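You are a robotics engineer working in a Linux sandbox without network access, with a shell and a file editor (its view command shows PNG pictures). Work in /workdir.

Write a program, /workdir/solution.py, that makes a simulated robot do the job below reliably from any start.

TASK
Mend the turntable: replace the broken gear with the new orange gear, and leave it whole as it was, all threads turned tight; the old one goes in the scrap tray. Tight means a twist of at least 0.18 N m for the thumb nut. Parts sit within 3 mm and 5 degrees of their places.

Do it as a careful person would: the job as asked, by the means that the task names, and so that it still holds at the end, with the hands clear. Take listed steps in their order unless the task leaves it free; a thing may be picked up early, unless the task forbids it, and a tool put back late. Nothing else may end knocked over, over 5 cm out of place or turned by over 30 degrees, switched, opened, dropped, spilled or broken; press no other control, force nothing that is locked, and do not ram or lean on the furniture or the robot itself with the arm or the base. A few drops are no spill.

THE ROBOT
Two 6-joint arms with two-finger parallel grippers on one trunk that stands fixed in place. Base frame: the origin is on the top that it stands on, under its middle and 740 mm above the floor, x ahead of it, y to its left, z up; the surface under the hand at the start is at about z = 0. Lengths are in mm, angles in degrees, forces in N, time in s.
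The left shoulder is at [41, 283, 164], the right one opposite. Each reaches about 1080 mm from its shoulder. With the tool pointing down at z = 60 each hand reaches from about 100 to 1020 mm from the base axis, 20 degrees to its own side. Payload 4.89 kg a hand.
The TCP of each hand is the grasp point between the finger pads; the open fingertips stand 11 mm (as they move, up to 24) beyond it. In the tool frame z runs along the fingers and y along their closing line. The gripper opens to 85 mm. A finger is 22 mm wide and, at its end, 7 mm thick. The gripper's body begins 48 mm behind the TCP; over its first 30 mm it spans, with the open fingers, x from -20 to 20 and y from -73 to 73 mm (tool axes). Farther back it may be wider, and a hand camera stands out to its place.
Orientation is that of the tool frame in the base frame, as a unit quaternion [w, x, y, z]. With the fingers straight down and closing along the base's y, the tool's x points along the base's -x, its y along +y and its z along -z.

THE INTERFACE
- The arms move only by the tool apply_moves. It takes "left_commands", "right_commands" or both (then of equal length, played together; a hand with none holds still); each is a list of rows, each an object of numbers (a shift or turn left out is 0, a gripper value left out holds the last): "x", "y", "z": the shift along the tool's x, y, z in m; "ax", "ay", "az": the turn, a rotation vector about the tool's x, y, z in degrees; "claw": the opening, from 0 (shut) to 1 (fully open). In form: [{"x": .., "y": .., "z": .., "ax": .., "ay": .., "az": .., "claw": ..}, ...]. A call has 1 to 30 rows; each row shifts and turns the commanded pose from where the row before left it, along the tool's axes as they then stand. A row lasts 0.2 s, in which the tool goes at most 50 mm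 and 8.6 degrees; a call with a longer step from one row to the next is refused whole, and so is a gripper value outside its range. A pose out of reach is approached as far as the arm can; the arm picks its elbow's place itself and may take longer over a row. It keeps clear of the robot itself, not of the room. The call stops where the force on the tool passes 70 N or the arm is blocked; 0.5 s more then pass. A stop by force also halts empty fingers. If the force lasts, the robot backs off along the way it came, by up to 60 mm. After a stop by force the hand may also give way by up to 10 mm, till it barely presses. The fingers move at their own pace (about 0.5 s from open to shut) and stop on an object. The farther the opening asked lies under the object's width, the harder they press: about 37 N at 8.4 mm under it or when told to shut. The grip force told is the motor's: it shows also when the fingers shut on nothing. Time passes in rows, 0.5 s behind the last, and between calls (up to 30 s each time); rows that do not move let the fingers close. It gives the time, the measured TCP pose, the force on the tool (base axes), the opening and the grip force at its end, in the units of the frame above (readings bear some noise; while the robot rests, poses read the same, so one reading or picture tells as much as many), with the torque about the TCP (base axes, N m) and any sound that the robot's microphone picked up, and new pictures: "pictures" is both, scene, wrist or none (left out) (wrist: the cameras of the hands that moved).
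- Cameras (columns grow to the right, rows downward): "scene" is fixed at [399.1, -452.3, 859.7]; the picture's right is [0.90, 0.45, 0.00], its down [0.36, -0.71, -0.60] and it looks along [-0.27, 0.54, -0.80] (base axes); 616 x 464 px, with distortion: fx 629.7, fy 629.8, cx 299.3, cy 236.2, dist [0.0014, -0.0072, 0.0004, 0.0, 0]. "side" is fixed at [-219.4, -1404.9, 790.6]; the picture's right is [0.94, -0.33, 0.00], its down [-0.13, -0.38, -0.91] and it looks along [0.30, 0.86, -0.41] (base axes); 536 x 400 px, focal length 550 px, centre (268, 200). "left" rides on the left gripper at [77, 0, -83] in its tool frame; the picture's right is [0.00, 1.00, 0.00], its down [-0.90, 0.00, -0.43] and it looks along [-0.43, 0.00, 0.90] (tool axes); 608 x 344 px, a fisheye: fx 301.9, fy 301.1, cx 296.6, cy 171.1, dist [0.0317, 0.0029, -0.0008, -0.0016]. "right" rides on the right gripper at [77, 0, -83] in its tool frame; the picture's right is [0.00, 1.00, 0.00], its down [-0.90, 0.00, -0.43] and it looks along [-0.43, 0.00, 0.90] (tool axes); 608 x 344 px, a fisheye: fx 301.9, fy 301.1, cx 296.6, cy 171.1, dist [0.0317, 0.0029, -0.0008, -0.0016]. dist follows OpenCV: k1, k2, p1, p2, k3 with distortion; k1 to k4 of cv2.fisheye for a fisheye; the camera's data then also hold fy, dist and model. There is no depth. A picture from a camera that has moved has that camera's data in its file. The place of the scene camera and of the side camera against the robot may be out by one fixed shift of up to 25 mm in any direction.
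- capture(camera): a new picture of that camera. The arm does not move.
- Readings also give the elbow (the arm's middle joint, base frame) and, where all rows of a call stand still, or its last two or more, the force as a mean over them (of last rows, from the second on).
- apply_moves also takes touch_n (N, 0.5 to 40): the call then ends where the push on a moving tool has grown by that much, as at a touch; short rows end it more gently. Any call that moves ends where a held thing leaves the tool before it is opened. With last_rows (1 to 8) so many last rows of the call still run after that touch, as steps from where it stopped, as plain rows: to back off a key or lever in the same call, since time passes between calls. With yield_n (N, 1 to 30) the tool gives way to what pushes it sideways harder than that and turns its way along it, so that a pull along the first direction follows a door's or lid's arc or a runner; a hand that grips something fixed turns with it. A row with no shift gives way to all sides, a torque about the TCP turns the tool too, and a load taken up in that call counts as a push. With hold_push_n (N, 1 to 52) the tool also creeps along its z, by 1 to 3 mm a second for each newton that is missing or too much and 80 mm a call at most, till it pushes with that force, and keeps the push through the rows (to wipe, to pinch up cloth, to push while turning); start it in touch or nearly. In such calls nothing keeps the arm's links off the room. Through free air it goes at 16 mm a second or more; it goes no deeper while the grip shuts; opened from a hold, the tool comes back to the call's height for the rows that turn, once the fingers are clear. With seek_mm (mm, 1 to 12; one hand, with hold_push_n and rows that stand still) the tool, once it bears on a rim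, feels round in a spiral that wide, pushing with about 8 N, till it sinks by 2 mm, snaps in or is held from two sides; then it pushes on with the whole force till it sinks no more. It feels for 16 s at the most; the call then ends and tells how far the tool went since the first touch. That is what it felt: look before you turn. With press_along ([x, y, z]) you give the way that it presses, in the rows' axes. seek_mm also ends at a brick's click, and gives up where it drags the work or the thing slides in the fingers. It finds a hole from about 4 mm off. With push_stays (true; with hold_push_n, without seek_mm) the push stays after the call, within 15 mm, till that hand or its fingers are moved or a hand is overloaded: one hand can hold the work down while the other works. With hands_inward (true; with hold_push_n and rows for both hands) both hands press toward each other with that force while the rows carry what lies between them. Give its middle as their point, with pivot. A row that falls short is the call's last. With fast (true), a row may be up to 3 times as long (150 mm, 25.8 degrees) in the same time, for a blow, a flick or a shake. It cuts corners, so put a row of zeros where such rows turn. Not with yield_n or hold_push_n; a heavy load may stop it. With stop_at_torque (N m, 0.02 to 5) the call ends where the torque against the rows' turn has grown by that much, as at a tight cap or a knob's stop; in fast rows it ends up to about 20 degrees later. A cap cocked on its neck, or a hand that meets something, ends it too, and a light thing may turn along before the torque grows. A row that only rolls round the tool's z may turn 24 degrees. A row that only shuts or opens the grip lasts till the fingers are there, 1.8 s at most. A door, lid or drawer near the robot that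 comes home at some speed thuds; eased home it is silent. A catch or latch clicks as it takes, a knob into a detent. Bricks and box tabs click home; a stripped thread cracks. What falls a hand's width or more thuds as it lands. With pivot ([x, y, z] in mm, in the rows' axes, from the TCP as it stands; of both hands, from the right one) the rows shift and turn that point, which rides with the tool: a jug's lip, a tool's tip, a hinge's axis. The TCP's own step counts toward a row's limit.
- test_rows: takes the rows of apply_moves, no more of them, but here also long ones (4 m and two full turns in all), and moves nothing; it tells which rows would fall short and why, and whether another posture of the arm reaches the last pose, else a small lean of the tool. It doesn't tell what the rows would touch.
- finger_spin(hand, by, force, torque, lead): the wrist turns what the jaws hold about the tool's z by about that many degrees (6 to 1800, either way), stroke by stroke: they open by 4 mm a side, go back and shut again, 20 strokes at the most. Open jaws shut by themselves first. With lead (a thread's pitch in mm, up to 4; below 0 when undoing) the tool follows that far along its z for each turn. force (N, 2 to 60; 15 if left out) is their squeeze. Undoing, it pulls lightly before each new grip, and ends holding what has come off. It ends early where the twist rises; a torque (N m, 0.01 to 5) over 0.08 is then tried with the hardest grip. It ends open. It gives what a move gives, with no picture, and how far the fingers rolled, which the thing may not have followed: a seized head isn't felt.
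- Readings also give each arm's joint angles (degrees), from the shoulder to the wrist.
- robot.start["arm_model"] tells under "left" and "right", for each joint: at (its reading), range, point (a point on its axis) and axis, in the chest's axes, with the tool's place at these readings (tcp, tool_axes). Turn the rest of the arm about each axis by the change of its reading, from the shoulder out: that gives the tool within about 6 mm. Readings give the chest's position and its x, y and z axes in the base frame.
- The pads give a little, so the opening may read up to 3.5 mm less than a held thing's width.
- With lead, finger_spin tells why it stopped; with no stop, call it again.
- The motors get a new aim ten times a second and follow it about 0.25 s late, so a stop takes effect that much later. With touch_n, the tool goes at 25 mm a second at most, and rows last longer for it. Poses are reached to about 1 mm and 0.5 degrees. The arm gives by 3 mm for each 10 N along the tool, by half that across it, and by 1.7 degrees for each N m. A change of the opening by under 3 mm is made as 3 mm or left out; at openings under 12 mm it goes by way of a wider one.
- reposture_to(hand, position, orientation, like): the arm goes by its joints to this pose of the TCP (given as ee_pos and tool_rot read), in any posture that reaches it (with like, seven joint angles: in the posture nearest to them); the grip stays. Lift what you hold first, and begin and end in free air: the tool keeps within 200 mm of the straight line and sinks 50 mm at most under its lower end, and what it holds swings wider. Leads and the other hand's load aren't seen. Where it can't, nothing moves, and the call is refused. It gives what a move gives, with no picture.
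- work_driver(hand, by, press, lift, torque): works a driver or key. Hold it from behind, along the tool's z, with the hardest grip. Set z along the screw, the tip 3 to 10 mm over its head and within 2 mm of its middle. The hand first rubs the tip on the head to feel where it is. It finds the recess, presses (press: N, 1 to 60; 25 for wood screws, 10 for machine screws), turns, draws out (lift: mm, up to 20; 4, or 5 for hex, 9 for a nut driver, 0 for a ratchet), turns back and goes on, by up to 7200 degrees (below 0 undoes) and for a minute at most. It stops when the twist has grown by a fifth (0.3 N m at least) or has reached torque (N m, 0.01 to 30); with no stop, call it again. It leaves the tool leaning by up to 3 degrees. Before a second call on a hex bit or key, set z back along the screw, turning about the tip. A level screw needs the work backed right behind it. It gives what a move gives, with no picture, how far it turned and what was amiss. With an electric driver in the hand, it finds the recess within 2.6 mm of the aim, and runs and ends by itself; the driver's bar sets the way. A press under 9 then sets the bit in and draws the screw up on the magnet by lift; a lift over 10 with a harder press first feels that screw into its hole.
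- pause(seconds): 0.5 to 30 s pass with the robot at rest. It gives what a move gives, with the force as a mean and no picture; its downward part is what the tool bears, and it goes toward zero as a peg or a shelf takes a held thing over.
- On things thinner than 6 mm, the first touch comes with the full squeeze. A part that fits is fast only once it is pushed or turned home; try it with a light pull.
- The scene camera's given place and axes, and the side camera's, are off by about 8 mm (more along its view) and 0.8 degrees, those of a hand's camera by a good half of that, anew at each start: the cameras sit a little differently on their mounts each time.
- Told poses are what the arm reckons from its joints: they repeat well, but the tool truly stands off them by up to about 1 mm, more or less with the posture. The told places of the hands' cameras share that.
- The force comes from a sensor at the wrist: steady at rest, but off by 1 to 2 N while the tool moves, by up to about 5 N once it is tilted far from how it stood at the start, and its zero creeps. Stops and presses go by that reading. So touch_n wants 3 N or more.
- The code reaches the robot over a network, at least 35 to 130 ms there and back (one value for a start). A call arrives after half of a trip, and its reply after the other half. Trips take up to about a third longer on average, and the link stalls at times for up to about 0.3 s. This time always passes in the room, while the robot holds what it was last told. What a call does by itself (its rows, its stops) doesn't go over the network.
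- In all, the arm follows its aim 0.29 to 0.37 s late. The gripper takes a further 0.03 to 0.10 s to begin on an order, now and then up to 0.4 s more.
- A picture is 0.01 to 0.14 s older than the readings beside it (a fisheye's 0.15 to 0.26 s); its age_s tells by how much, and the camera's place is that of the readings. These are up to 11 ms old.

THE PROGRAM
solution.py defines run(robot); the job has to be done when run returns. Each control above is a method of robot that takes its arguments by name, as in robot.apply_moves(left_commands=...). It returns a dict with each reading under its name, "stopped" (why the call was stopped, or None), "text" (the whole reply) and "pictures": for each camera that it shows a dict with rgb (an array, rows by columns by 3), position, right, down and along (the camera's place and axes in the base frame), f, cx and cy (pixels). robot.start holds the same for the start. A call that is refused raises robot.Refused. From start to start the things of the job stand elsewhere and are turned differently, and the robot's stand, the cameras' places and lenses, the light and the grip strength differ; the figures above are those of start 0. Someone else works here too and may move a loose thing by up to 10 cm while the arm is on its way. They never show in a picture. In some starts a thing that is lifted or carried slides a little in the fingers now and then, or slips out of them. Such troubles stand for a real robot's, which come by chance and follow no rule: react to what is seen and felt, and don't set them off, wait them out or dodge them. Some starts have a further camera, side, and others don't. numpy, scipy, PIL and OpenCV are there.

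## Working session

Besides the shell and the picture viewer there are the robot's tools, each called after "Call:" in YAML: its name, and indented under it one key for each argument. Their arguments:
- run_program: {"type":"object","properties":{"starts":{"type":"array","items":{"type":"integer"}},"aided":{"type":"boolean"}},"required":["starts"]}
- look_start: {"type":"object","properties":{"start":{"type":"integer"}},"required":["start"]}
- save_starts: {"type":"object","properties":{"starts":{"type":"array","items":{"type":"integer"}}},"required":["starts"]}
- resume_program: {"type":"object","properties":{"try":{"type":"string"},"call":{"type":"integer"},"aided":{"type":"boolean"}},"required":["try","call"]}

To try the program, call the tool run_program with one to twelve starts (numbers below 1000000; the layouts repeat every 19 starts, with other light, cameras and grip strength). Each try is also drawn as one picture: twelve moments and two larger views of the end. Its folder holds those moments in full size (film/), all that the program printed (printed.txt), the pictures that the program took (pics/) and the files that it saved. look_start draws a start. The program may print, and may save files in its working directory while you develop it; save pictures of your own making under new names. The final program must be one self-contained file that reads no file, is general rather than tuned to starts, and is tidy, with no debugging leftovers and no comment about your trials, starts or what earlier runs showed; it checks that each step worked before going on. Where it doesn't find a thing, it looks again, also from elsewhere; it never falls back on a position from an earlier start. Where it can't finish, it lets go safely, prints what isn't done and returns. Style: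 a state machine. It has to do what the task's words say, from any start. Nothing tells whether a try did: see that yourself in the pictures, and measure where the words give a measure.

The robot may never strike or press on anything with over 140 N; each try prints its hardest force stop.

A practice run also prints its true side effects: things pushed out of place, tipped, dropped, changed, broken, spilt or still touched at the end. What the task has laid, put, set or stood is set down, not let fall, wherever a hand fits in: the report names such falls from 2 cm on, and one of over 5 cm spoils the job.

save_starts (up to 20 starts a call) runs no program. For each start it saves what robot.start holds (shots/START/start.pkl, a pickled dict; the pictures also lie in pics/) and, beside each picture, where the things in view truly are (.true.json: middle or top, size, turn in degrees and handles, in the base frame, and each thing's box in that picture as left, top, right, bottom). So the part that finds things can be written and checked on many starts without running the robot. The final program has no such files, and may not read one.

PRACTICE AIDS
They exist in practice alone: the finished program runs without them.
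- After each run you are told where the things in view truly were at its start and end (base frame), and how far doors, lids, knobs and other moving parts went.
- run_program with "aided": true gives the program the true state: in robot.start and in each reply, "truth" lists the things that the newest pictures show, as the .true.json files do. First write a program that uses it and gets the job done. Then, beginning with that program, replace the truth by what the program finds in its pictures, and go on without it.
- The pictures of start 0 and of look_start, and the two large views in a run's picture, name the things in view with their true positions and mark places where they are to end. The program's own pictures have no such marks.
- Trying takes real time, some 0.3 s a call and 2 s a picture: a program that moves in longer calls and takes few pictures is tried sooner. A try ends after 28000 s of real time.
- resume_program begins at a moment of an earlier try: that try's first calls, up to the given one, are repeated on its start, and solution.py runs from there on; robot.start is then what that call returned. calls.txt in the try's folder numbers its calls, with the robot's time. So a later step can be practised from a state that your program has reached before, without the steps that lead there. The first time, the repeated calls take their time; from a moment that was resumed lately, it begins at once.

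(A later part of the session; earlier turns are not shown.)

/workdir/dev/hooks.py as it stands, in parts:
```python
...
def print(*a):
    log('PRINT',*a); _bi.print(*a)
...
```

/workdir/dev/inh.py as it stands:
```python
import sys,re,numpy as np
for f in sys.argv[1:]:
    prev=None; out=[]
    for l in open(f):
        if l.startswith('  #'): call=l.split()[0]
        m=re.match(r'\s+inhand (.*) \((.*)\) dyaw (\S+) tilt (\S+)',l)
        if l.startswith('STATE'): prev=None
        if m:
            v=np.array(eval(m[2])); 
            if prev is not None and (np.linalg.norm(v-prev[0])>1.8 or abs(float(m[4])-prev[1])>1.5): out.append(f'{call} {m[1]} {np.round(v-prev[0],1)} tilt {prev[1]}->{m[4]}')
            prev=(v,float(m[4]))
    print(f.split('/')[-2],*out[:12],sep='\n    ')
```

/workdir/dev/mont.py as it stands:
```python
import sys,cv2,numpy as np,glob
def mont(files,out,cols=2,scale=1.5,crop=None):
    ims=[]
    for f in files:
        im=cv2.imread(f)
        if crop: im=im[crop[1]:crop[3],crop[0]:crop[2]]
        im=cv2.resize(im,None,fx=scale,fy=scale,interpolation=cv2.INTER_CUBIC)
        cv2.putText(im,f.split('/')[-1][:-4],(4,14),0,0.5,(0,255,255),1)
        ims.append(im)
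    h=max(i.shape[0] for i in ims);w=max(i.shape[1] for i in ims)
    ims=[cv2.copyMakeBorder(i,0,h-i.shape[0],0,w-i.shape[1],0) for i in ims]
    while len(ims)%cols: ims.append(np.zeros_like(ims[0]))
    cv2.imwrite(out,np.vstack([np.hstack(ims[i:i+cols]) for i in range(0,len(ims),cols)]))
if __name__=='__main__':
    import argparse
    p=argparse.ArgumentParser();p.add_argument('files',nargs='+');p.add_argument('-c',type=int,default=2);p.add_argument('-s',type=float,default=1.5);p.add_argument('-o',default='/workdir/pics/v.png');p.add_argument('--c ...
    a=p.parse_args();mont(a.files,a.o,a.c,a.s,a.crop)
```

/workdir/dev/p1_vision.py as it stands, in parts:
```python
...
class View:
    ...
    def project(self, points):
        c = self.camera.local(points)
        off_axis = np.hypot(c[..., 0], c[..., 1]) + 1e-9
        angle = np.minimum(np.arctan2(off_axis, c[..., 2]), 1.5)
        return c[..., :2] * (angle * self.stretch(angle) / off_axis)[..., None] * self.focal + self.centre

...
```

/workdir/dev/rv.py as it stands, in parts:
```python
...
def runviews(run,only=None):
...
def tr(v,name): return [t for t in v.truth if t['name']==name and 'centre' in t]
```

Call:
run_program:
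  starts: [1,2,4,5,6,9,11,12,15,16,17,18]
  aided: true

```text
start 1: the program ran to its end; ended at 852 s after 429 calls; force stops 0; side effects: none; picture: runs/010_start1/film.png
truly, at the start (base frame, mm): teal gear middle [270.0, 90.0, 85.0], turned -90.0 degrees; orange gear middle [167.0, 192.0, 13.0], turned 16.0 degrees; blue bridge middle [270.0, 50.0, 82.0], turned -90.0 degrees; dotted platter middle [270.0, 90.0, 120.0], turned -90.0 degrees; thumb nut middle [270.0, -40.0, 94.0], turned -90.0 degrees; broken gear middle [270.0, 43.0, 63.0], turned -90.0 degrees; scrap tray top [281.0, -199.0, 4.0], turned -108.0 degrees; leaflet middle [565.0, 105.0, 133.0], turned -80.0 degrees; turntable housing middle [270.0, 50.0, 49.0], turned -90.0 degrees; scrap tray middle [281.0, -199.0, 11.0], turned -108.0 degrees
truly, at the end (base frame, mm): teal gear middle [271.0, 89.0, 85.0], turned -92.0 degrees; orange gear middle [270.0, 42.0, 63.0], turned 15.0 degrees; blue bridge middle [270.0, 49.0, 81.0], turned -91.0 degrees; dotted platter middle [270.0, 90.0, 120.0], turned -92.0 degrees; thumb nut middle [269.0, -41.0, 94.0], turned -39.0 degrees; broken gear middle [284.0, -198.0, 17.0], turned -91.0 degrees; scrap tray top [281.0, -199.0, 4.0], turned -108.0 degrees; turntable housing middle [270.0, 49.0, 49.0], turned -91.0 degrees; leaflet middle [565.0, 105.0, 133.0], turned -80.0 degrees; scrap tray middle [281.0, -199.0, 11.0], turned -108.0 degrees

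start 2: the program ran to its end; ended at 881 s after 440 calls; force stops 0; side effects: none; picture: runs/010_start2/film.png
truly, at the start (base frame, mm): teal gear middle [220.0, 240.0, 85.0], turned -90.0 degrees; orange gear middle [410.0, 268.0, 13.0], turned 159.0 degrees; blue bridge middle [220.0, 200.0, 82.0], turned -90.0 degrees; dotted platter middle [220.0, 240.0, 120.0], turned -90.0 degrees; thumb nut middle [220.0, 110.0, 94.0], turned -90.0 degrees; broken gear middle [220.0, 193.0, 63.0], turned -90.0 degrees; scrap tray top [306.0, -93.0, 4.0], turned -92.0 degrees; turntable housing middle [220.0, 200.0, 49.0], turned -90.0 degrees; leaflet middle [563.0, 110.0, 133.0], turned -91.0 degrees; scrap tray middle [306.0, -93.0, 11.0], turned -92.0 degrees
truly, at the end (base frame, mm): teal gear middle [219.0, 240.0, 85.0], turned -90.0 degrees; orange gear middle [219.0, 193.0, 63.0], turned 167.0 degrees; blue bridge middle [219.0, 199.0, 81.0], turned -90.0 degrees; dotted platter middle [219.0, 240.0, 120.0], turned -90.0 degrees; thumb nut middle [219.0, 110.0, 94.0], turned -50.0 degrees; broken gear middle [308.0, -92.0, 17.0], turned -90.0 degrees; scrap tray top [306.0, -93.0, 4.0], turned -92.0 degrees; turntable housing middle [219.0, 200.0, 49.0], turned -90.0 degrees; leaflet middle [563.0, 110.0, 133.0], turned -91.0 degrees
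fit the bridge: the fingers met something beside the bridge

start 4: the program ran to its end; ended at 864 s after 448 calls; force stops 0; side effects: none; picture: runs/010_start4/film.png
truly, at the start (base frame, mm): teal gear middle [270.0, 190.0, 85.0], turned -90.0 degrees; orange gear middle [130.0, 304.0, 13.0], turned -179.0 degrees; blue bridge middle [270.0, 150.0, 82.0], turned -90.0 degrees; dotted platter middle [270.0, 190.0, 120.0], turned -90.0 degrees; thumb nut middle [270.0, 240.0, 94.0], turned -90.0 degrees; thumb nut middle [270.0, 60.0, 94.0], turned -90.0 degrees; broken gear middle [270.0, 143.0, 63.0], turned -90.0 degrees; scrap tray top [354.0, -194.0, 4.0], turned -74.0 degrees; leaflet middle [522.0, 207.0, 133.0], turned -91.0 degrees; filament spool middle [620.0, 710.0, 32.0], turned -90.0 degrees; scrap tray middle [354.0, -194.0, 11.0], turned -74.0 degrees; turntable housing middle [270.0, 150.0, 49.0], turned -90.0 degrees
truly, at the end (base frame, mm): teal gear middle [270.0, 189.0, 85.0], turned -91.0 degrees; orange gear middle [269.0, 142.0, 63.0], turned -168.0 degrees; blue bridge middle [269.0, 149.0, 81.0], turned -92.0 degrees; dotted platter middle [270.0, 189.0, 120.0], turned -90.0 degrees; thumb nut middle [271.0, 239.0, 94.0], turned -55.0 degrees; thumb nut middle [267.0, 59.0, 94.0], turned 29.0 degrees; broken gear middle [360.0, -189.0, 17.0], turned -90.0 degrees; scrap tray top [354.0, -194.0, 4.0], turned -74.0 degrees; turntable housing middle [269.0, 149.0, 49.0], turned -91.0 degrees; leaflet middle [522.0, 207.0, 133.0], turned -91.0 degrees

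start 5: the program ran to its end; ended at 833 s after 434 calls; force stops 0; side effects: none; picture: runs/010_start5/film.png
truly, at the start (base frame, mm): teal gear middle [220.0, 40.0, 85.0], turned -90.0 degrees; orange gear middle [293.0, 187.0, 13.0], turned -90.0 degrees; blue bridge middle [220.0, 0.0, 82.0], turned -90.0 degrees; dotted platter middle [220.0, 40.0, 120.0], turned -90.0 degrees; thumb nut middle [220.0, -90.0, 94.0], turned -90.0 degrees; broken gear middle [220.0, -7.0, 63.0], turned -90.0 degrees; scrap tray top [166.0, -210.0, 4.0], turned -103.0 degrees; leaflet middle [496.0, -22.0, 133.0], turned -76.0 degrees
truly, at the end (base frame, mm): teal gear middle [221.0, 39.0, 85.0], turned -91.0 degrees; orange gear middle [221.0, -8.0, 63.0], turned -90.0 degrees; blue bridge middle [221.0, -1.0, 81.0], turned -91.0 degrees; dotted platter middle [221.0, 40.0, 120.0], turned -91.0 degrees; thumb nut middle [220.0, -91.0, 94.0], turned -32.0 degrees; broken gear middle [169.0, -205.0, 17.0], turned -90.0 degrees; scrap tray top [166.0, -210.0, 4.0], turned -103.0 degrees; turntable housing middle [221.0, -1.0, 49.0], turned -90.0 degrees; leaflet middle [496.0, -22.0, 133.0], turned -76.0 degrees; scrap tray middle [166.0, -210.0, 11.0], turned -103.0 degrees

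start 6: the program ran to its end; ended at 864 s after 440 calls; force stops 0; side effects: none; picture: runs/010_start6/film.png
truly, at the start (base frame, mm): teal gear middle [320.0, 90.0, 85.0], turned -90.0 degrees; orange gear middle [441.0, 109.0, 13.0], turned 62.0 degrees; blue bridge middle [320.0, 50.0, 82.0], turned -90.0 degrees; dotted platter middle [320.0, 90.0, 120.0], turned -90.0 degrees; thumb nut middle [320.0, -40.0, 94.0], turned -90.0 degrees; broken gear middle [320.0, 43.0, 63.0], turned -90.0 degrees; scrap tray top [378.0, -149.0, 4.0], turned -166.0 degrees; leaflet middle [648.0, 30.0, 133.0], turned -106.0 degrees; scrap tray middle [378.0, -149.0, 11.0], turned -166.0 degrees; filament spool middle [670.0, 610.0, 32.0], turned -90.0 degrees; turntable housing middle [320.0, 50.0, 49.0], turned -90.0 degrees
truly, at the end (base frame, mm): teal gear middle [319.0, 90.0, 85.0], turned -90.0 degrees; orange gear middle [318.0, 43.0, 63.0], turned 90.0 degrees; blue bridge middle [318.0, 49.0, 81.0], turned -90.0 degrees; dotted platter middle [319.0, 90.0, 120.0], turned -90.0 degrees; thumb nut middle [318.0, -41.0, 94.0], turned 3.0 degrees; broken gear middle [381.0, -145.0, 17.0], turned -90.0 degrees; scrap tray top [378.0, -149.0, 4.0], turned -166.0 degrees; turntable housing middle [318.0, 49.0, 49.0], turned -91.0 degrees; scrap tray middle [378.0, -149.0, 11.0], turned -166.0 degrees; leaflet middle [648.0, 30.0, 133.0], turned -106.0 degrees

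start 9: the program ran to its end; ended at 1020 s after 506 calls; force stops 0; side effects: none; picture: runs/010_start9/film.png
truly, at the start (base frame, mm): teal gear middle [220.0, 90.0, 85.0], turned -90.0 degrees; orange gear middle [272.0, 285.0, 13.0], turned 53.0 degrees; blue bridge middle [220.0, 50.0, 82.0], turned -90.0 degrees; dotted platter middle [220.0, 90.0, 120.0], turned -90.0 degrees; thumb nut middle [220.0, -40.0, 94.0], turned -90.0 degrees; broken gear middle [220.0, 43.0, 63.0], turned -90.0 degrees; scrap tray top [341.0, -241.0, 4.0], turned -117.0 degrees; leaflet middle [502.0, 70.0, 133.0], turned -87.0 degrees; scrap tray middle [341.0, -241.0, 11.0], turned -117.0 degrees; filament spool middle [570.0, 610.0, 32.0], turned -90.0 degrees; stepper motor middle [600.0, -530.0, 31.0], turned -75.0 degrees
truly, at the end (base frame, mm): teal gear middle [221.0, 90.0, 85.0], turned -91.0 degrees; orange gear middle [220.0, 43.0, 63.0], turned 144.0 degrees; blue bridge middle [220.0, 50.0, 81.0], turned -90.0 degrees; dotted platter middle [221.0, 90.0, 120.0], turned -92.0 degrees; thumb nut middle [220.0, -40.0, 94.0], turned 47.0 degrees; broken gear middle [346.0, -238.0, 17.0], turned -90.0 degrees; scrap tray top [341.0, -241.0, 4.0], turned -117.0 degrees; turntable housing middle [220.0, 50.0, 49.0], turned -90.0 degrees; leaflet middle [502.0, 70.0, 133.0], turned -87.0 degrees
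fit the bridge: the bridge does not go home
start the near nut: the fingers missed the near nut

start 11: the program ran to its end; ended at 849 s after 451 calls; force stops 0; side effects: none; picture: runs/010_start11/film.png
truly, at the start (base frame, mm): teal gear middle [320.0, 140.0, 85.0], turned -90.0 degrees; orange gear middle [262.0, 266.0, 13.0], turned 3.0 degrees; blue bridge middle [320.0, 100.0, 82.0], turned -90.0 degrees; dotted platter middle [320.0, 140.0, 120.0], turned -90.0 degrees; thumb nut middle [320.0, 190.0, 94.0], turned -90.0 degrees; thumb nut middle [320.0, 10.0, 94.0], turned -90.0 degrees; broken gear middle [320.0, 93.0, 63.0], turned -90.0 degrees; scrap tray top [278.0, -107.0, 4.0], turned -65.0 degrees; leaflet middle [637.0, -21.0, 133.0], turned -98.0 degrees; filament spool middle [670.0, 660.0, 32.0], turned -90.0 degrees; scrap tray middle [278.0, -107.0, 11.0], turned -65.0 degrees; turntable housing middle [320.0, 100.0, 49.0], turned -90.0 degrees
truly, at the end (base frame, mm): teal gear middle [319.0, 139.0, 85.0], turned -89.0 degrees; orange gear middle [320.0, 92.0, 63.0], turned 14.0 degrees; blue bridge middle [319.0, 98.0, 81.0], turned -90.0 degrees; dotted platter middle [319.0, 139.0, 120.0], turned -89.0 degrees; thumb nut middle [319.0, 189.0, 94.0], turned 101.0 degrees; thumb nut middle [320.0, 9.0, 94.0], turned -11.0 degrees; broken gear middle [280.0, -103.0, 17.0], turned -90.0 degrees; scrap tray top [278.0, -107.0, 4.0], turned -65.0 degrees; turntable housing middle [320.0, 99.0, 49.0], turned -90.0 degrees; scrap tray middle [278.0, -107.0, 11.0], turned -65.0 degrees; leaflet middle [637.0, -21.0, 133.0], turned -98.0 degrees
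start the far nut: the fingers missed the far nut

start 12: the program ran to its end; ended at 879 s after 454 calls; force stops 0; side effects: none; picture: runs/010_start12/film.png
truly, at the start (base frame, mm): teal gear middle [320.0, 40.0, 85.0], turned -90.0 degrees; orange gear middle [215.0, 57.0, 13.0], turned 151.0 degrees; blue bridge middle [320.0, 0.0, 82.0], turned -90.0 degrees; dotted platter middle [320.0, 40.0, 120.0], turned -90.0 degrees; thumb nut middle [320.0, 90.0, 94.0], turned -90.0 degrees; thumb nut middle [320.0, -90.0, 94.0], turned -90.0 degrees; broken gear middle [320.0, -7.0, 63.0], turned -90.0 degrees; scrap tray top [429.0, -271.0, 4.0], turned -66.0 degrees; leaflet middle [671.0, 24.0, 133.0], turned -74.0 degrees; turntable housing middle [320.0, 0.0, 49.0], turned -90.0 degrees; stepper motor middle [700.0, -580.0, 31.0], turned -75.0 degrees; scrap tray middle [429.0, -271.0, 11.0], turned -66.0 degrees
truly, at the end (base frame, mm): teal gear middle [319.0, 40.0, 85.0], turned -90.0 degrees; orange gear middle [319.0, -7.0, 63.0], turned -141.0 degrees; blue bridge middle [319.0, -1.0, 81.0], turned -90.0 degrees; dotted platter middle [319.0, 40.0, 120.0], turned -89.0 degrees; thumb nut middle [319.0, 90.0, 94.0], turned 30.0 degrees; thumb nut middle [319.0, -90.0, 94.0], turned 48.0 degrees; broken gear middle [433.0, -271.0, 17.0], turned -90.0 degrees; scrap tray top [429.0, -271.0, 4.0], turned -66.0 degrees; turntable housing middle [319.0, 0.0, 49.0], turned -90.0 degrees; leaflet middle [671.0, 24.0, 133.0], turned -74.0 degrees; scrap tray middle [429.0, -271.0, 11.0], turned -66.0 degrees

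start 15: the program ran to its end; ended at 844 s after 438 calls; force stops 0; side effects: none; picture: runs/010_start15/film.png
truly, at the start (base frame, mm): teal gear middle [320.0, 40.0, 85.0], turned -90.0 degrees; orange gear middle [396.0, 156.0, 13.0], turned -7.0 degrees; blue bridge middle [320.0, 0.0, 82.0], turned -90.0 degrees; dotted platter middle [320.0, 40.0, 120.0], turned -90.0 degrees; thumb nut middle [320.0, 90.0, 94.0], turned -90.0 degrees; thumb nut middle [320.0, -90.0, 94.0], turned -90.0 degrees; broken gear middle [320.0, -7.0, 63.0], turned -90.0 degrees; scrap tray top [431.0, -292.0, 4.0], turned -69.0 degrees; leaflet middle [628.0, -49.0, 133.0], turned -96.0 degrees; scrap tray middle [431.0, -292.0, 11.0], turned -69.0 degrees; turntable housing middle [320.0, 0.0, 49.0], turned -90.0 degrees; stepper motor middle [700.0, -580.0, 31.0], turned -75.0 degrees
truly, at the end (base frame, mm): teal gear middle [319.0, 40.0, 85.0], turned -87.0 degrees; orange gear middle [319.0, -7.0, 63.0], turned -13.0 degrees; blue bridge middle [319.0, -1.0, 81.0], turned -91.0 degrees; dotted platter middle [319.0, 39.0, 120.0], turned -90.0 degrees; thumb nut middle [319.0, 90.0, 94.0], turned 33.0 degrees; thumb nut middle [318.0, -90.0, 94.0], turned 33.0 degrees; broken gear middle [435.0, -291.0, 17.0], turned -90.0 degrees; scrap tray top [431.0, -292.0, 4.0], turned -69.0 degrees; turntable housing middle [319.0, 0.0, 49.0], turned -90.0 degrees; leaflet middle [628.0, -49.0, 133.0], turned -96.0 degrees

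start 16: the program ran to its end; ended at 907 s after 447 calls; force stops 0; side effects: none; picture: runs/010_start16/film.png
truly, at the start (base frame, mm): teal gear middle [220.0, 40.0, 85.0], turned -90.0 degrees; orange gear middle [270.0, 208.0, 13.0], turned -93.0 degrees; blue bridge middle [220.0, 0.0, 82.0], turned -90.0 degrees; dotted platter middle [220.0, 40.0, 120.0], turned -90.0 degrees; thumb nut middle [220.0, -90.0, 94.0], turned -90.0 degrees; broken gear middle [220.0, -7.0, 63.0], turned -90.0 degrees; scrap tray top [305.0, -291.0, 4.0], turned -110.0 degrees; leaflet middle [484.0, 79.0, 133.0], turned -81.0 degrees; scrap tray middle [305.0, -291.0, 11.0], turned -110.0 degrees; stepper motor middle [600.0, -580.0, 31.0], turned -75.0 degrees
truly, at the end (base frame, mm): teal gear middle [220.0, 40.0, 85.0], turned -87.0 degrees; orange gear middle [219.0, -8.0, 63.0], turned -119.0 degrees; blue bridge middle [219.0, 0.0, 81.0], turned -91.0 degrees; dotted platter middle [219.0, 40.0, 120.0], turned -91.0 degrees; thumb nut middle [218.0, -91.0, 94.0], turned -65.0 degrees; broken gear middle [311.0, -288.0, 17.0], turned -90.0 degrees; scrap tray top [305.0, -291.0, 4.0], turned -110.0 degrees; turntable housing middle [219.0, -1.0, 49.0], turned -91.0 degrees; leaflet middle [484.0, 79.0, 133.0], turned -81.0 degrees

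start 17: the program ran to its end; ended at 2297 s after 1111 calls; force stops 0; side effects: none; picture: runs/010_start17/film.png
truly, at the start (base frame, mm): teal gear middle [270.0, 90.0, 85.0], turned -90.0 degrees; orange gear middle [391.0, 335.0, 13.0], turned 26.0 degrees; blue bridge middle [270.0, 50.0, 82.0], turned -90.0 degrees; dotted platter middle [270.0, 90.0, 120.0], turned -90.0 degrees; thumb nut middle [270.0, 140.0, 94.0], turned -90.0 degrees; thumb nut middle [270.0, -40.0, 94.0], turned -90.0 degrees; broken gear middle [270.0, 43.0, 63.0], turned -90.0 degrees; scrap tray top [333.0, -195.0, 4.0], turned -93.0 degrees; leaflet middle [617.0, -19.0, 133.0], turned -110.0 degrees; filament spool middle [620.0, 610.0, 32.0], turned -90.0 degrees; scrap tray middle [333.0, -195.0, 11.0], turned -93.0 degrees
truly, at the end (base frame, mm): teal gear middle [269.0, 90.0, 85.0], turned -90.0 degrees; orange gear middle [269.0, 43.0, 63.0], turned 12.0 degrees; blue bridge middle [269.0, 51.0, 82.0], turned -90.0 degrees; dotted platter middle [457.0, 176.0, 13.0], turned -90.0 degrees; thumb nut middle [270.0, 140.0, 94.0], turned 95.0 degrees; thumb nut middle [396.0, 56.0, 8.0], turned -114.0 degrees; broken gear middle [338.0, -193.0, 17.0], turned -90.0 degrees; scrap tray top [333.0, -195.0, 4.0], turned -93.0 degrees; turntable housing middle [269.0, 50.0, 49.0], turned -90.0 degrees; leaflet middle [617.0, -19.0, 133.0], turned -110.0 degrees; scrap tray middle [333.0, -195.0, 11.0], turned -93.0 degrees
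take off the far nut: the far nut slipped from the fingers
tighten the far nut: the far nut is not tight
tighten the far nut: the far nut is not tight
tighten the far nut: the far nut is not tight
tighten the far nut: the far nut is not tight
tighten the far nut: the far nut is not tight
tighten the far nut: the far nut is not tight
not done: tighten the far nut, start the near nut, tighten the near nut, fit the platter

start 18: the program ran to its end; ended at 833 s after 431 calls; force stops 0; side effects: none; picture: runs/010_start18/film.png
truly, at the start (base frame, mm): teal gear middle [320.0, 140.0, 85.0], turned -90.0 degrees; orange gear middle [212.0, 276.0, 13.0], turned 173.0 degrees; blue bridge middle [320.0, 100.0, 82.0], turned -90.0 degrees; dotted platter middle [320.0, 140.0, 120.0], turned -90.0 degrees; thumb nut middle [320.0, 10.0, 94.0], turned -90.0 degrees; broken gear middle [320.0, 93.0, 63.0], turned -90.0 degrees; scrap tray top [451.0, -196.0, 4.0], turned -54.0 degrees; leaflet middle [558.0, 121.0, 133.0], turned -78.0 degrees; scrap tray middle [451.0, -196.0, 11.0], turned -54.0 degrees; turntable housing middle [320.0, 100.0, 49.0], turned -90.0 degrees
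truly, at the end (base frame, mm): teal gear middle [320.0, 140.0, 85.0], turned -91.0 degrees; orange gear middle [320.0, 93.0, 63.0], turned 166.0 degrees; blue bridge middle [320.0, 99.0, 81.0], turned -90.0 degrees; dotted platter middle [320.0, 140.0, 120.0], turned -91.0 degrees; thumb nut middle [319.0, 10.0, 94.0], turned -67.0 degrees; broken gear middle [453.0, -195.0, 17.0], turned -90.0 degrees; scrap tray top [451.0, -196.0, 4.0], turned -54.0 degrees; turntable housing middle [320.0, 100.0, 49.0], turned -90.0 degrees; leaflet middle [558.0, 121.0, 133.0], turned -78.0 degrees
```

```bash
cd /workdir/runs && cat ../dev/inh.py >/dev/null; python3 ../dev/inh.py 010_start*/log.txt | cut -c1-110; grep -n "DROP\|PRINT" 010_start17/log.txt | cut -c1-250 | head -5; n=$(grep -n "slipped" 010_start17/log.txt | head -1 | cut -d: -f1); sed -n "$((n-14)),$((n+2))p" 010_start17/log.txt | cut -c1-230; n=$(grep -n "STATE start the far nut" 010_start17/log.txt | head -1 | cut -d: -f1);  sed -n "$((n+18)),$((n+110))p" 010_start17/log.txt | grep -v "inhand\|fit_outline" | cut -c1-170
```

```text
010_start1
    #250 bridge [-0.6  0.1  0.3] tilt 0.0->3
    #251 bridge [ 0.1 -0.2 -0.6] tilt 3.0->0
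010_start11
010_start12
010_start15
010_start16
    #99 near nut [-0.6 -0.1  3.1] tilt 0.0->0
    #346 near nut [-0.9 -1.   3.3] tilt 0.0->0
010_start17
    #154 far nut [-22.6 -49.5 107.9] tilt 0.0->180
010_start18
010_start2
010_start4
010_start5
010_start6
    #173 bridge [0.6 0.5 2.2] tilt 0.0->0
010_start9
    #261 bridge [-0.5  0.4  5.5] tilt 0.0->1
    #267 bridge [ 0.3  0.  -0.3] tilt 2.0->4
    #270 bridge [-0.  -0.6 -0.3] tilt 4.0->1
    #274 bridge [-0.2 -0.2 -0.3] tilt 1.0->6
    #279 bridge [ 0.8 -0.4 -0.4] tilt 7.0->3
    #281 bridge [ 0.9  0.5 -0.5] tilt 3.0->1
186:PRINT take off the far nut: the far nut slipped from the fingers
189:DROP far nut P(328.2,68.1,111.5 y-74.0 t0.2) call 156
194:DROPPED [('thumb nut', [378.0, 90.0, 8.0], -81.0, 180), ('thumb nut', [396.0, 56.0, 8.0], -114.0, 0)]
571:PRINT tighten the far nut: the far nut is not tight
726:PRINT tighten the far nut: the far nut is not tight
  #146 297.9 r n1 269.6 140.3 120.1 y-140.4 f 0.2 -0.4 0.8 mz 0.01 w 35.3 g0   
  #147 301.5 r n14 269.5 140.2 119.7 y-106.6 f -0.2 0.5 -0.5 mz 0.03 w 35.3 g0   
  #148 302.9 r n2 269.5 140.2 119.9 y-106.6 f -0.1 0.1 0.3 mz 0.03 w 25.9 g39   
  #149 306.5 r n14 269.3 140.2 121.4 y-140.7 f 0.0 0.3 0.2 mz 0.03 w 25.9 g38   
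  #150 307.9 r n3 269.2 140.0 126.6 y-140.8 f -0.1 0.1 -0.6 mz 0.02 w 25.9 g38 {'touch_n': 4}  
  #151 310.0 r n6 269.4 140.0 127.4 y-269.8 f 1.0 -0.1 -0.8 mz 0.02 w 25.9 g39   
     inhand far nut (0.00,-0.48,20.40) dyaw 135 tilt 0
  #152 311.0 r n1 269.2 139.9 129.3 y-269.8 f 0.6 0.1 -0.8 mz 0.01 w 25.9 g39 {'touch_n': 10}  
     inhand far nut (-0.10,-0.74,21.30) dyaw 135 tilt 0
  tool_pose right P(396.0,-16.0,0.0 y-73.5 t0.0) => [(396.03,-16.38,25.60) 90.16 (0.00,0.00,0.00)]
  #153 312.1 r n1 269.3 139.8 150.0 y-269.8 f 0.4 -0.4 -0.6 mz 0.01 w 25.9 g39   
     inhand far nut (-0.20,-0.64,21.00) dyaw 135 tilt 0
  #154 313.7 r n9 328.3 67.7 137.1 y89.7 f -0.6 -0.1 0.4 mz 0.01 w 0.0 g28   STOP the held thing left the tool; the commanded pose is now the measured one
     inhand far nut (-22.76,-50.12,128.86) dyaw -171 tilt 180
PRINT take off the far nut: the far nut slipped from the fingers
  #155 315.1 r n1 328.5 67.5 137.1 y89.7 f -0.4 -0.1 0.5 mz 0.02 w 40.1 g0   
  #156 316.1 r n1 328.2 67.3 159.8 y89.7 f 0.4 -0.3 -0.5 mz 0.01 w 40.1 g0   
  #285 549.5 r n2 377.7 90.3 57.7 y-210.1 f -0.9 -0.3 -1.4 mz 0.04 w 25.7 g39   
  #286 550.5 r n1 378.3 90.9 57.8 y-194.8 f -0.7 -0.9 -1.7 mz 0.02 w 25.7 g39   
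  tool_pose right P(269.3,140.5,92.5 y114.8 t0.0) => [(269.36,140.62,118.40) 219.68 (0.00,0.00,0.00)]
  #287 552.7 r n7 269.5 140.2 133.6 y-140.3 f -0.5 -0.6 -0.7 mz 0.04 w 25.7 g39   
  #288 554.3 r n4 269.2 140.9 129.2 y-140.4 f 0.0 -0.7 -0.5 mz 0.05 w 25.7 g39   
  truth thumb nut [269.0, 141.0, 112.0] -11.0 180
  tool_pose right P(269.3,140.5,92.5 y114.8 t0.0) => [(269.43,140.93,118.40) 219.68 (0.00,0.00,0.00)]
  #290 556.2 r n4 269.2 140.9 128.7 y-140.4 f -0.1 -0.4 -0.7 mz 0.05 w 25.7 g39   
  #291 557.7 r n4 269.1 140.8 122.2 y-140.4 f -0.4 -1.2 -1.2 mz 0.03 w 25.7 g39 {'touch_n': 6}  STOP the force on the tool 
  #292 576.3 r n3 269.0 140.9 111.5 y-139.9 f -1.8 -2.9 6.8 mz 0.0 w 25.7 g39 {'hold_push_n': 9, 'seek_mm': 1.5} {'the right tool went since the first touch': [0.0, 0.2, 
  #293 580.1 r n16 269.8 140.6 110.7 y18.9 f -1.2 -0.9 2.9 mz 0.0 w 25.7 g39 {'stop_at_torque': 0.12}  STOP the torque grew by the amount asked; the commanded pose is now
  #294 581.3 r n1 269.8 140.6 110.6 y19.7 f -0.6 -0.6 0.2 mz 0.04 w 39.6 g0   
  #295 582.3 r n1 269.6 140.5 137.3 y19.7 f -0.5 -0.8 -0.7 mz 0.03 w 39.6 g0   
  #296 583.5 r n1 269.7 140.5 137.2 y19.7 f -0.5 -0.8 -0.7 mz 0.02 w 53.5 g0   
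  #297 584.5 r n1 269.8 140.3 159.6 y19.7 f -0.4 -1.1 -1.5 mz 0.02 w 53.5 g0   
STATE tighten the far nut call 297 t 584.5 housing P(269.4,50.5,0.0 y90.0 t0.0) cpu 13
  truth [('teal gear', [269.0, 90.0, 85.0], -90.0, 0), ('orange gear', [269.0, 43.0, 63.0], 12.0, 0), ('blue bridge', [269.0, 50.0, 82.0], -90.0, 0), ('dotted platter', [
  #298 585.6 r n1 269.7 140.5 172.0 y19.7 f -0.4 -0.7 -0.4 mz 0.01 w 53.5 g0   
  #299 587.6 r n6 309.2 50.5 171.5 y0.1 f -0.4 -0.8 -0.2 mz 0.04 w 85.2 g0   
  #301 593.8 r n26 229.2 50.3 171.9 y-180.0 f -0.5 -0.6 -0.5 mz 0.03 w 85.2 g0   
  seen_height [V300 V302] far nut => -3.52
  #303 595.9 r n5 269.1 140.5 172.2 y-140.2 f -0.2 -1.0 0.2 mz 0.05 w 46.3 g0   
  #304 596.8 r n1 268.7 140.1 134.0 y-140.3 f -0.9 -0.2 0.3 mz 0.06 w 46.3 g0   
  #305 598.5 r n4 268.7 140.3 135.0 y-140.3 f -0.9 -0.8 -0.2 mz 0.05 w 46.3 g0   
  #306 600.3 r n1 268.7 140.3 108.3 y-140.3 f -1.1 -1.2 1.1 mz 0.02 w 46.3 g0 {'touch_n': 6}  
  #307 602.1 r n3 269.2 140.3 110.8 y-140.3 f -0.8 -2.6 5.0 mz 0.03 w 24.5 g39   
  #308 604.1 r n30 269.4 140.5 110.8 y-173.3 f -0.6 -0.4 1.7 mz 0.02 w 24.0 g39 {'stop_at_torque': 0.08}  STOP the torque grew by the amount asked; the commanded pose is 
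  #309 605.7 r n4 269.9 140.5 110.9 y-176.0 f -0.4 -1.2 0.1 mz 0.05 w 24.0 g39   
  #310 607.3 r n4 269.8 140.5 110.9 y-178.7 f -0.6 -1.0 0.0 mz 0.05 w 24.0 g39   
  #311 608.9 r n4 269.7 140.5 110.9 y-181.9 f -0.4 -0.5 -0.0 mz 0.04 w 24.0 g39   
  #312 610.5 r n4 269.7 140.5 110.9 y-185.0 f -0.3 -0.7 0.1 mz 0.02 w 24.0 g39   
  #313 612.1 r n4 269.7 140.5 110.9 y-188.1 f -0.4 -0.2 -0.4 mz 0.03 w 24.0 g39   
  #314 613.6 r n4 269.8 140.5 110.9 y-191.0 f -0.6 -0.7 -0.2 mz 0.03 w 24.0 g39   
  #315 615.2 r n4 269.8 140.5 110.9 y-193.9 f -0.7 -0.2 -0.2 mz 0.04 w 24.0 g39   
  #316 617.0 r n4 269.8 140.5 110.9 y-196.9 f -0.5 -1.0 -0.0 mz 0.05 w 24.0 g39   
  #317 618.6 r n4 269.8 140.5 110.9 y-199.9 f -0.2 -0.7 0.2 mz 0.05 w 24.0 g39   
  #318 620.2 r n4 269.8 140.5 110.9 y-202.7 f -0.6 -0.8 -0.6 mz 0.04 w 24.0 g38   
  #319 621.8 r n4 269.8 140.5 110.9 y-205.9 f -0.7 -0.7 -0.6 mz 0.03 w 24.0 g39   
  #320 623.4 r n4 269.8 140.5 110.9 y-209.0 f -0.7 -0.7 -0.5 mz 0.04 w 24.0 g39   
  #321 625.0 r n4 269.8 140.5 110.9 y-211.9 f -0.5 -0.9 -0.7 mz 0.02 w 24.0 g39   
  #322 626.6 r n4 269.8 140.5 110.9 y-214.9 f -0.6 -0.8 -0.4 mz 0.05 w 24.0 g39   
  #323 628.2 r n4 269.8 140.4 110.9 y-217.9 f -0.7 -0.6 -0.2 mz 0.03 w 24.0 g38   
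  #324 629.8 r n4 269.8 140.4 110.9 y-221.1 f -0.6 -0.1 -0.3 mz 0.04 w 24.0 g39   
  #325 631.4 r n4 269.8 140.4 110.9 y-224.0 f -0.5 -1.3 -0.1 mz 0.04 w 24.0 g38   
  #326 633.0 r n4 269.8 140.4 110.9 y-226.9 f -0.7 -0.6 0.0 mz 0.05 w 24.0 g39   
  #327 634.6 r n4 269.8 140.4 110.9 y-230.1 f -0.5 -0.8 0.1 mz 0.03 w 24.0 g39   
  #328 636.2 r n4 269.8 140.4 110.9 y-233.0 f -0.3 -0.6 -0.0 mz 0.04 w 24.0 g38   
  #329 637.8 r n4 269.8 140.4 110.9 y-235.9 f -0.6 -1.0 0.1 mz 0.05 w 24.0 g39   
  #330 639.4 r n4 269.8 140.4 110.9 y-239.1 f -1.0 -1.6 -0.7 mz 0.04 w 24.0 g39   
  #331 641.0 r n4 269.8 140.4 110.9 y-242.0 f -0.1 -1.0 -0.3 mz 0.02 w 24.0 g39   
  #332 642.5 r n4 269.8 140.4 110.9 y-245.1 f -0.8 -1.2 -0.8 mz 0.03 w 24.0 g39   
  #333 644.1 r n4 269.8 140.4 110.9 y-248.1 f -0.9 -0.9 -0.5 mz 0.03 w 24.0 g39   
  #334 645.7 r n4 269.8 140.4 110.9 y-250.9 f -0.8 -0.8 -0.3 mz 0.06 w 24.0 g39   
  #335 647.3 r n4 269.7 140.4 110.9 y-253.7 f -0.5 -1.0 -0.2 mz 0.03 w 24.0 g39   
  #336 648.9 r n4 269.7 140.4 110.9 y-256.9 f -0.8 -0.5 0.0 mz 0.05 w 24.0 g39   
  #337 650.5 r n4 269.7 140.4 110.9 y-259.9 f -0.2 -0.6 -0.1 mz 0.02 w 24.0 g38   
  #338 652.1 r n4 269.7 140.4 110.9 y-263.1 f -0.0 -0.4 -0.1 mz 0.03 w 24.0 g39   
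  #339 653.7 r n4 269.7 140.4 110.9 y-265.8 f -0.7 -0.6 -0.1 mz 0.02 w 24.0 g38   
  #340 655.2 r n4 269.7 140.4 110.9 y-268.9 f -0.6 -0.7 -1.0 mz 0.03 w 24.0 g38   
  #341 656.8 r n4 269.7 140.4 110.9 y88.2 f -0.7 -1.0 0.1 mz 0.06 w 24.0 g39   
  #342 658.4 r n4 269.7 140.4 110.9 y85.1 f -0.3 -0.9 -0.3 mz 0.03 w 24.0 g39   
  #343 660.0 r n4 269.7 140.3 110.9 y82.0 f -0.4 -0.8 -0.7 mz 0.04 w 24.0 g38   
  #344 661.6 r n4 269.7 140.3 110.9 y79.1 f 0.2 -0.6 0.2 mz 0.03 w 24.0 g39   
  #345 663.2 r n4 269.7 140.3 110.9 y76.2 f -0.6 -0.9 0.1 mz 0.03 w 24.0 g38   
  #346 664.8 r n4 269.7 140.3 110.9 y73.2 f -1.0 -0.4 -0.2 mz 0.04 w 24.0 g39   
  #347 666.4 r n4 269.6 140.3 110.9 y70.2 f -0.6 -0.7 -1.0 mz 0.03 w 24.0 g38   
  #348 668.0 r n4 269.6 140.3 110.9 y67.0 f -1.2 -0.8 -0.2 mz 0.01 w 24.0 g39   
  #349 669.5 r n4 269.6 140.3 110.9 y63.9 f -0.6 0.0 -0.4 mz 0.02 w 24.0 g39   
  #350 671.1 r n4 269.6 140.3 110.9 y60.9 f -0.9 -0.1 -0.3 mz 0.03 w 24.0 g38   
  #351 672.8 r n4 269.6 140.3 110.9 y57.9 f -0.9 -0.3 0.4 mz 0.02 w 24.0 g38   
  #352 674.4 r n4 269.6 140.3 110.9 y55.2 f -0.8 -1.0 -0.4 mz 0.02 w 24.0 g39   
  #353 676.0 r n4 269.6 140.3 110.9 y52.0 f -0.6 -0.7 -0.2 mz 0.03 w 24.0 g39   
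  #354 677.6 r n4 269.6 140.3 110.9 y48.8 f -0.9 -0.8 -0.9 mz 0.02 w 24.0 g39   
  #355 679.1 r n4 269.6 140.3 110.9 y46.2 f -0.6 -1.0 -0.4 mz 0.03 w 24.0 g39   
  #356 680.8 r n4 269.6 140.3 110.9 y43.3 f -0.6 -0.6 0.3 mz 0.03 w 24.0 g39   
  #357 682.3 r n4 269.5 140.3 110.9 y40.0 f -0.1 -1.3 0.0 mz 0.01 w 24.0 g39   
  #358 683.9 r n4 269.5 140.3 110.9 y37.1 f -0.7 -1.1 -0.3 mz 0.02 w 24.0 g39   
  #359 685.5 r n4 269.5 140.3 110.9 y34.2 f -0.3 -0.9 -0.1 mz 0.02 w 24.0 g39   
  #360 687.1 r n4 269.5 140.4 110.9 y31.2 f -0.2 -0.3 -0.5 mz 0.03 w 24.0 g38   
```

```bash
cd /workdir/dev && cat > t.py <<'E'
from rv import *
ims=[]
vs=runviews('010_start17',range(156,175))
for n,v in vs.items():
    g=tr(v,'thumb nut')
    if len(g)<2: continue
    q=v.project(np.mean([x['centre'] for x in g],0)).astype(int)
    q=np.clip(q,[60,45],[548,299])
    im=cv2.resize(v.rgb[q[1]-45:q[1]+45,q[0]-60:q[0]+60,::-1].astype(np.uint8),None,fx=5,fy=5,interpolation=cv2.INTER_CUBIC)
    for x in g:
        p=(v.project(np.array(x['centre']))-q+[60,45])*5; cv2.putText(im,str(x['tilt']),tuple((p+[-20,-75]).astype(int)),0,0.7,(255,255,255),2)
    ims.append(im)
print(len(ims))
cv2.imwrite('/workdir/pics/v.png',np.vstack([np.hstack(ims[:2]),np.hstack(ims[2:4])]))
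E
python3 t.py; cd ../runs; n=$(grep -n "STATE fit the bridge" 010_start9/log.txt | head -1 | cut -d: -f1);  sed -n "$((n+12)),$((n+68))p" 010_start9/log.txt | cut -c1-200 | grep -v tool_pose; grep -B3 -A1 "^  #99 \|^  #346 " 010_start16/log.txt | cut -c1-130;  grep -B4 -A1 "^  #173 " 010_start6/log.txt | cut -c1-130
```

```text
7
  #255 496.9 r n4 240.6 -159.9 44.3 y29.7 f -0.1 -0.6 -0.7 mz -0.01 w 56.6 g0   
  #256 498.4 r n4 239.5 -160.1 44.3 y29.7 f 0.4 -0.3 -0.3 mz 0.01 w 56.6 g0   
  #257 499.9 r n1 239.9 -159.9 24.0 y29.7 f 0.1 -1.2 0.2 mz 0.0 w 56.6 g0 {'touch_n': 6}  
  #258 501.4 r n3 239.9 -159.9 24.2 y29.7 f -0.2 -0.8 0.4 mz 0.0 w 35.9 g41   
  #259 502.4 r n2 239.7 -160.1 56.8 y29.7 f 0.3 -1.1 -1.1 mz -0.01 w 35.9 g42   
     inhand bridge (0.57,0.39,19.80) dyaw -180 tilt 0
  #260 503.4 r n1 240.8 -159.9 59.2 y29.7 f -0.3 -0.6 -1.4 mz -0.01 w 35.9 g42   
     inhand bridge (0.72,0.26,19.20) dyaw -180 tilt 0
  #261 505.9 r n9 219.7 49.1 154.7 y89.7 f 0.6 -1.0 -1.4 mz -0.01 w 35.9 g41   
     inhand bridge (0.21,0.66,24.70) dyaw -180 tilt 1
  #262 507.4 r n4 220.9 49.4 149.3 y89.6 f 0.2 -0.7 -0.8 mz 0.0 w 35.9 g41   
     inhand bridge (0.50,-0.14,24.30) dyaw -180 tilt 1
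  truth blue bridge [221.0, 49.0, 125.0] -90.0 1
  fit_outline [V263] arr P(220.9,49.5,125.1 y89.6 t0.2) arr (0.00,0.00,1.00) => [P(220.9,46.0,125.1 y90.2 t0.2) 0.42]
  #264 509.0 r n4 220.4 53.6 149.4 y89.1 f 0.9 -0.8 -0.7 mz 0.0 w 35.9 g41   
     inhand bridge (-0.29,0.37,24.40) dyaw 180 tilt 1
  #265 510.8 r n14 220.6 53.7 135.6 y89.1 f 1.1 -1.7 1.0 mz 0.0 w 35.9 g42 {'touch_n': 6}  STOP the force on the tool 
     inhand bridge (0.81,0.55,24.60) dyaw 180 tilt 1
  #266 528.1 r n3 218.8 50.2 134.9 y-269.5 f 0.2 -3.4 7.1 mz -0.05 w 35.9 g41 {'hold_push_n': 9, 'seek_mm': 1.5} {'the right tool went since the first touch': [-1.8, -3.3, -0.4]} 
     inhand bridge (-0.39,-0.21,23.91) dyaw -179 tilt 2
  #267 529.1 r n10 217.7 49.6 133.6 y-269.4 f 1.5 -0.5 -0.8 mz -0.03 w 35.9 g41 {'touch_n': 6}  STOP the force on the tool 
     inhand bridge (-0.13,-0.17,23.60) dyaw -180 tilt 4
  #268 533.0 r n16 218.1 49.7 133.2 y-269.1 f 0.7 -1.3 3.6 mz -0.02 w 35.9 g42 {'hold_push_n': 6}  
     inhand bridge (0.01,0.13,24.20) dyaw -180 tilt 4
  #269 534.1 r n9 218.4 49.8 133.1 y-269.1 f 1.0 0.0 1.1 mz -0.01 w 35.9 g41 {'touch_n': 6}  STOP the force on the tool 
     inhand bridge (0.07,0.40,24.10) dyaw -180 tilt 4
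  #270 543.2 r n3 219.3 50.3 126.8 y87.5 f 2.0 -1.8 6.5 mz -0.02 w 35.9 g42 {'hold_push_n': 9, 'seek_mm': 2.5} {'the right tool went since the first touch': [1.3, 0.9, -6.3]} STOP it sank and bears ag
     inhand bridge (0.06,-0.17,23.84) dyaw -180 tilt 1
  #271 544.3 r n8 219.3 50.5 126.7 y87.5 f 0.5 -0.8 1.0 mz -0.01 w 35.9 g41 {'touch_n': 6}  STOP the force on the tool 
     inhand bridge (0.26,-0.17,23.75) dyaw -180 tilt 1
  #272 548.2 r n16 219.6 50.8 126.7 y87.5 f -1.3 0.8 4.4 mz -0.08 w 35.9 g41 {'hold_push_n': 6}  
     inhand bridge (0.58,0.25,23.77) dyaw -179 tilt 0
  #273 549.1 r n8 219.5 50.7 126.8 y87.6 f -0.6 -0.8 0.0 mz -0.01 w 35.9 g42 {'touch_n': 6}  STOP the force on the tool 
     inhand bridge (0.47,0.15,23.86) dyaw -180 tilt 1
  #274 555.0 r n3 218.8 53.9 116.2 y88.6 f 0.6 1.3 6.1 mz -0.03 w 35.9 g41 {'hold_push_n': 9, 'seek_mm': 3.5} {'the right tool went since the first touch': [-0.7, 3.1, -10.3]} STOP it sank and bears a
     inhand bridge (0.28,-0.09,23.52) dyaw -180 tilt 6
  #275 556.1 r n5 218.8 54.1 116.2 y88.6 f 1.0 0.0 0.2 mz -0.02 w 35.9 g41 {'touch_n': 6}  STOP the force on the tool 
     inhand bridge (0.48,-0.09,23.56) dyaw -180 tilt 6
  #276 560.0 r n16 218.6 54.0 116.2 y88.5 f -1.5 0.8 7.1 mz -0.19 w 35.9 g42 {'hold_push_n': 6}  
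     inhand bridge (0.25,0.72,24.52) dyaw 180 tilt 7
PRINT fit the bridge: the bridge does not go home
  #277 562.1 r n7 218.7 53.9 146.6 y88.5 f 0.5 0.1 -1.2 mz -0.03 w 35.9 g42 {'touch_n': 10}  
     inhand bridge (0.24,0.81,23.92) dyaw 180 tilt 6
  free_place right bridge => P(240.0,-160.0,0.0 y29.8 t0.0)
  #278 563.5 r n1 218.3 53.6 154.2 y88.5 f -0.1 -0.6 -1.3 mz -0.02 w 35.9 g42   
     inhand bridge (-0.15,0.43,24.46) dyaw 180 tilt 7
  #279 566.0 r n9 242.6 -158.7 60.1 y29.1 f -0.4 -0.6 -0.1 mz 0.01 w 35.9 g41   
     inhand bridge (0.67,0.03,24.10) dyaw 180 tilt 3
  #280 566.9 r n1 242.8 -158.3 49.1 y29.1 f 0.2 -1.0 -0.1 mz 0.0 w 35.9 g41   
     inhand bridge (-0.33,0.21,24.10) dyaw 180 tilt 3
  #281 568.5 r n1 242.8 -158.3 32.6 y29.2 f 0.6 0.1 -0.7 mz -0.01 w 35.9 g42 {'touch_n': 3.5}  STOP the force on the tool 
     inhand bridge (0.59,0.71,23.60) dyaw 180 tilt 1
  #282 569.6 r n1 243.6 -158.2 32.7 y29.2 f 0.3 -0.1 -0.2 mz -0.01 w 50.3 g0   
  #283 570.5 r n1 243.2 -158.0 51.9 y29.2 f 0.0 -0.4 -0.3 mz -0.01 w 50.3 g0   
  tool_pose right P(348.0,-100.0,0.0 y-60.2 t0.0) => [(347.95,-99.69,26.00) 90.08 (0.00,0.00,0.00)]
  #98 196.2 r n1 220.1 -90.3 134.1 y-269.9 f 0.6 -0.1 -1.0 mz 0.01 w 24.1 g43   
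     inhand near nut (-0.24,0.10,21.10) dyaw 112 tilt 0
  #99 198.3 r n6 348.0 -99.9 58.2 y-269.9 f 0.1 0.2 -0.5 mz 0.04 w 24.1 g43   
     inhand near nut (-0.83,-0.00,24.20) dyaw 113 tilt 0
--
  #344 677.6 r n3 348.0 -99.3 26.3 y74.5 f 0.4 0.3 0.8 mz 0.03 w 25.7 g43   
  #345 678.7 r n2 347.8 -99.5 58.1 y74.5 f 1.3 -0.6 0.0 mz 0.02 w 25.7 g43   
     inhand near nut (0.62,0.67,18.10) dyaw 128 tilt 0
  #346 680.2 r n4 348.0 -99.4 58.4 y-209.7 f 0.3 -0.3 0.0 mz 0.01 w 24.1 g42   
     inhand near nut (-0.29,-0.37,21.40) dyaw 113 tilt 0
     inhand bridge (0.30,-0.46,20.20) dyaw -180 tilt 0
  tool_pose right P(192.0,-124.0,0.0 y89.7 t0.0) => [(192.07,-124.00,24.50) 89.69 (0.00,0.00,0.00)]
  #172 335.7 r n1 318.8 49.5 154.5 y89.8 f -1.2 0.8 -0.8 mz 0.0 w 36.0 g35   
     inhand bridge (-0.50,-0.25,19.50) dyaw -180 tilt 0
  #173 338.2 r n9 192.3 -123.9 55.7 y89.8 f -0.3 1.1 -0.1 mz 0.01 w 36.0 g36   
     inhand bridge (0.10,0.24,21.70) dyaw -180 tilt 0
```

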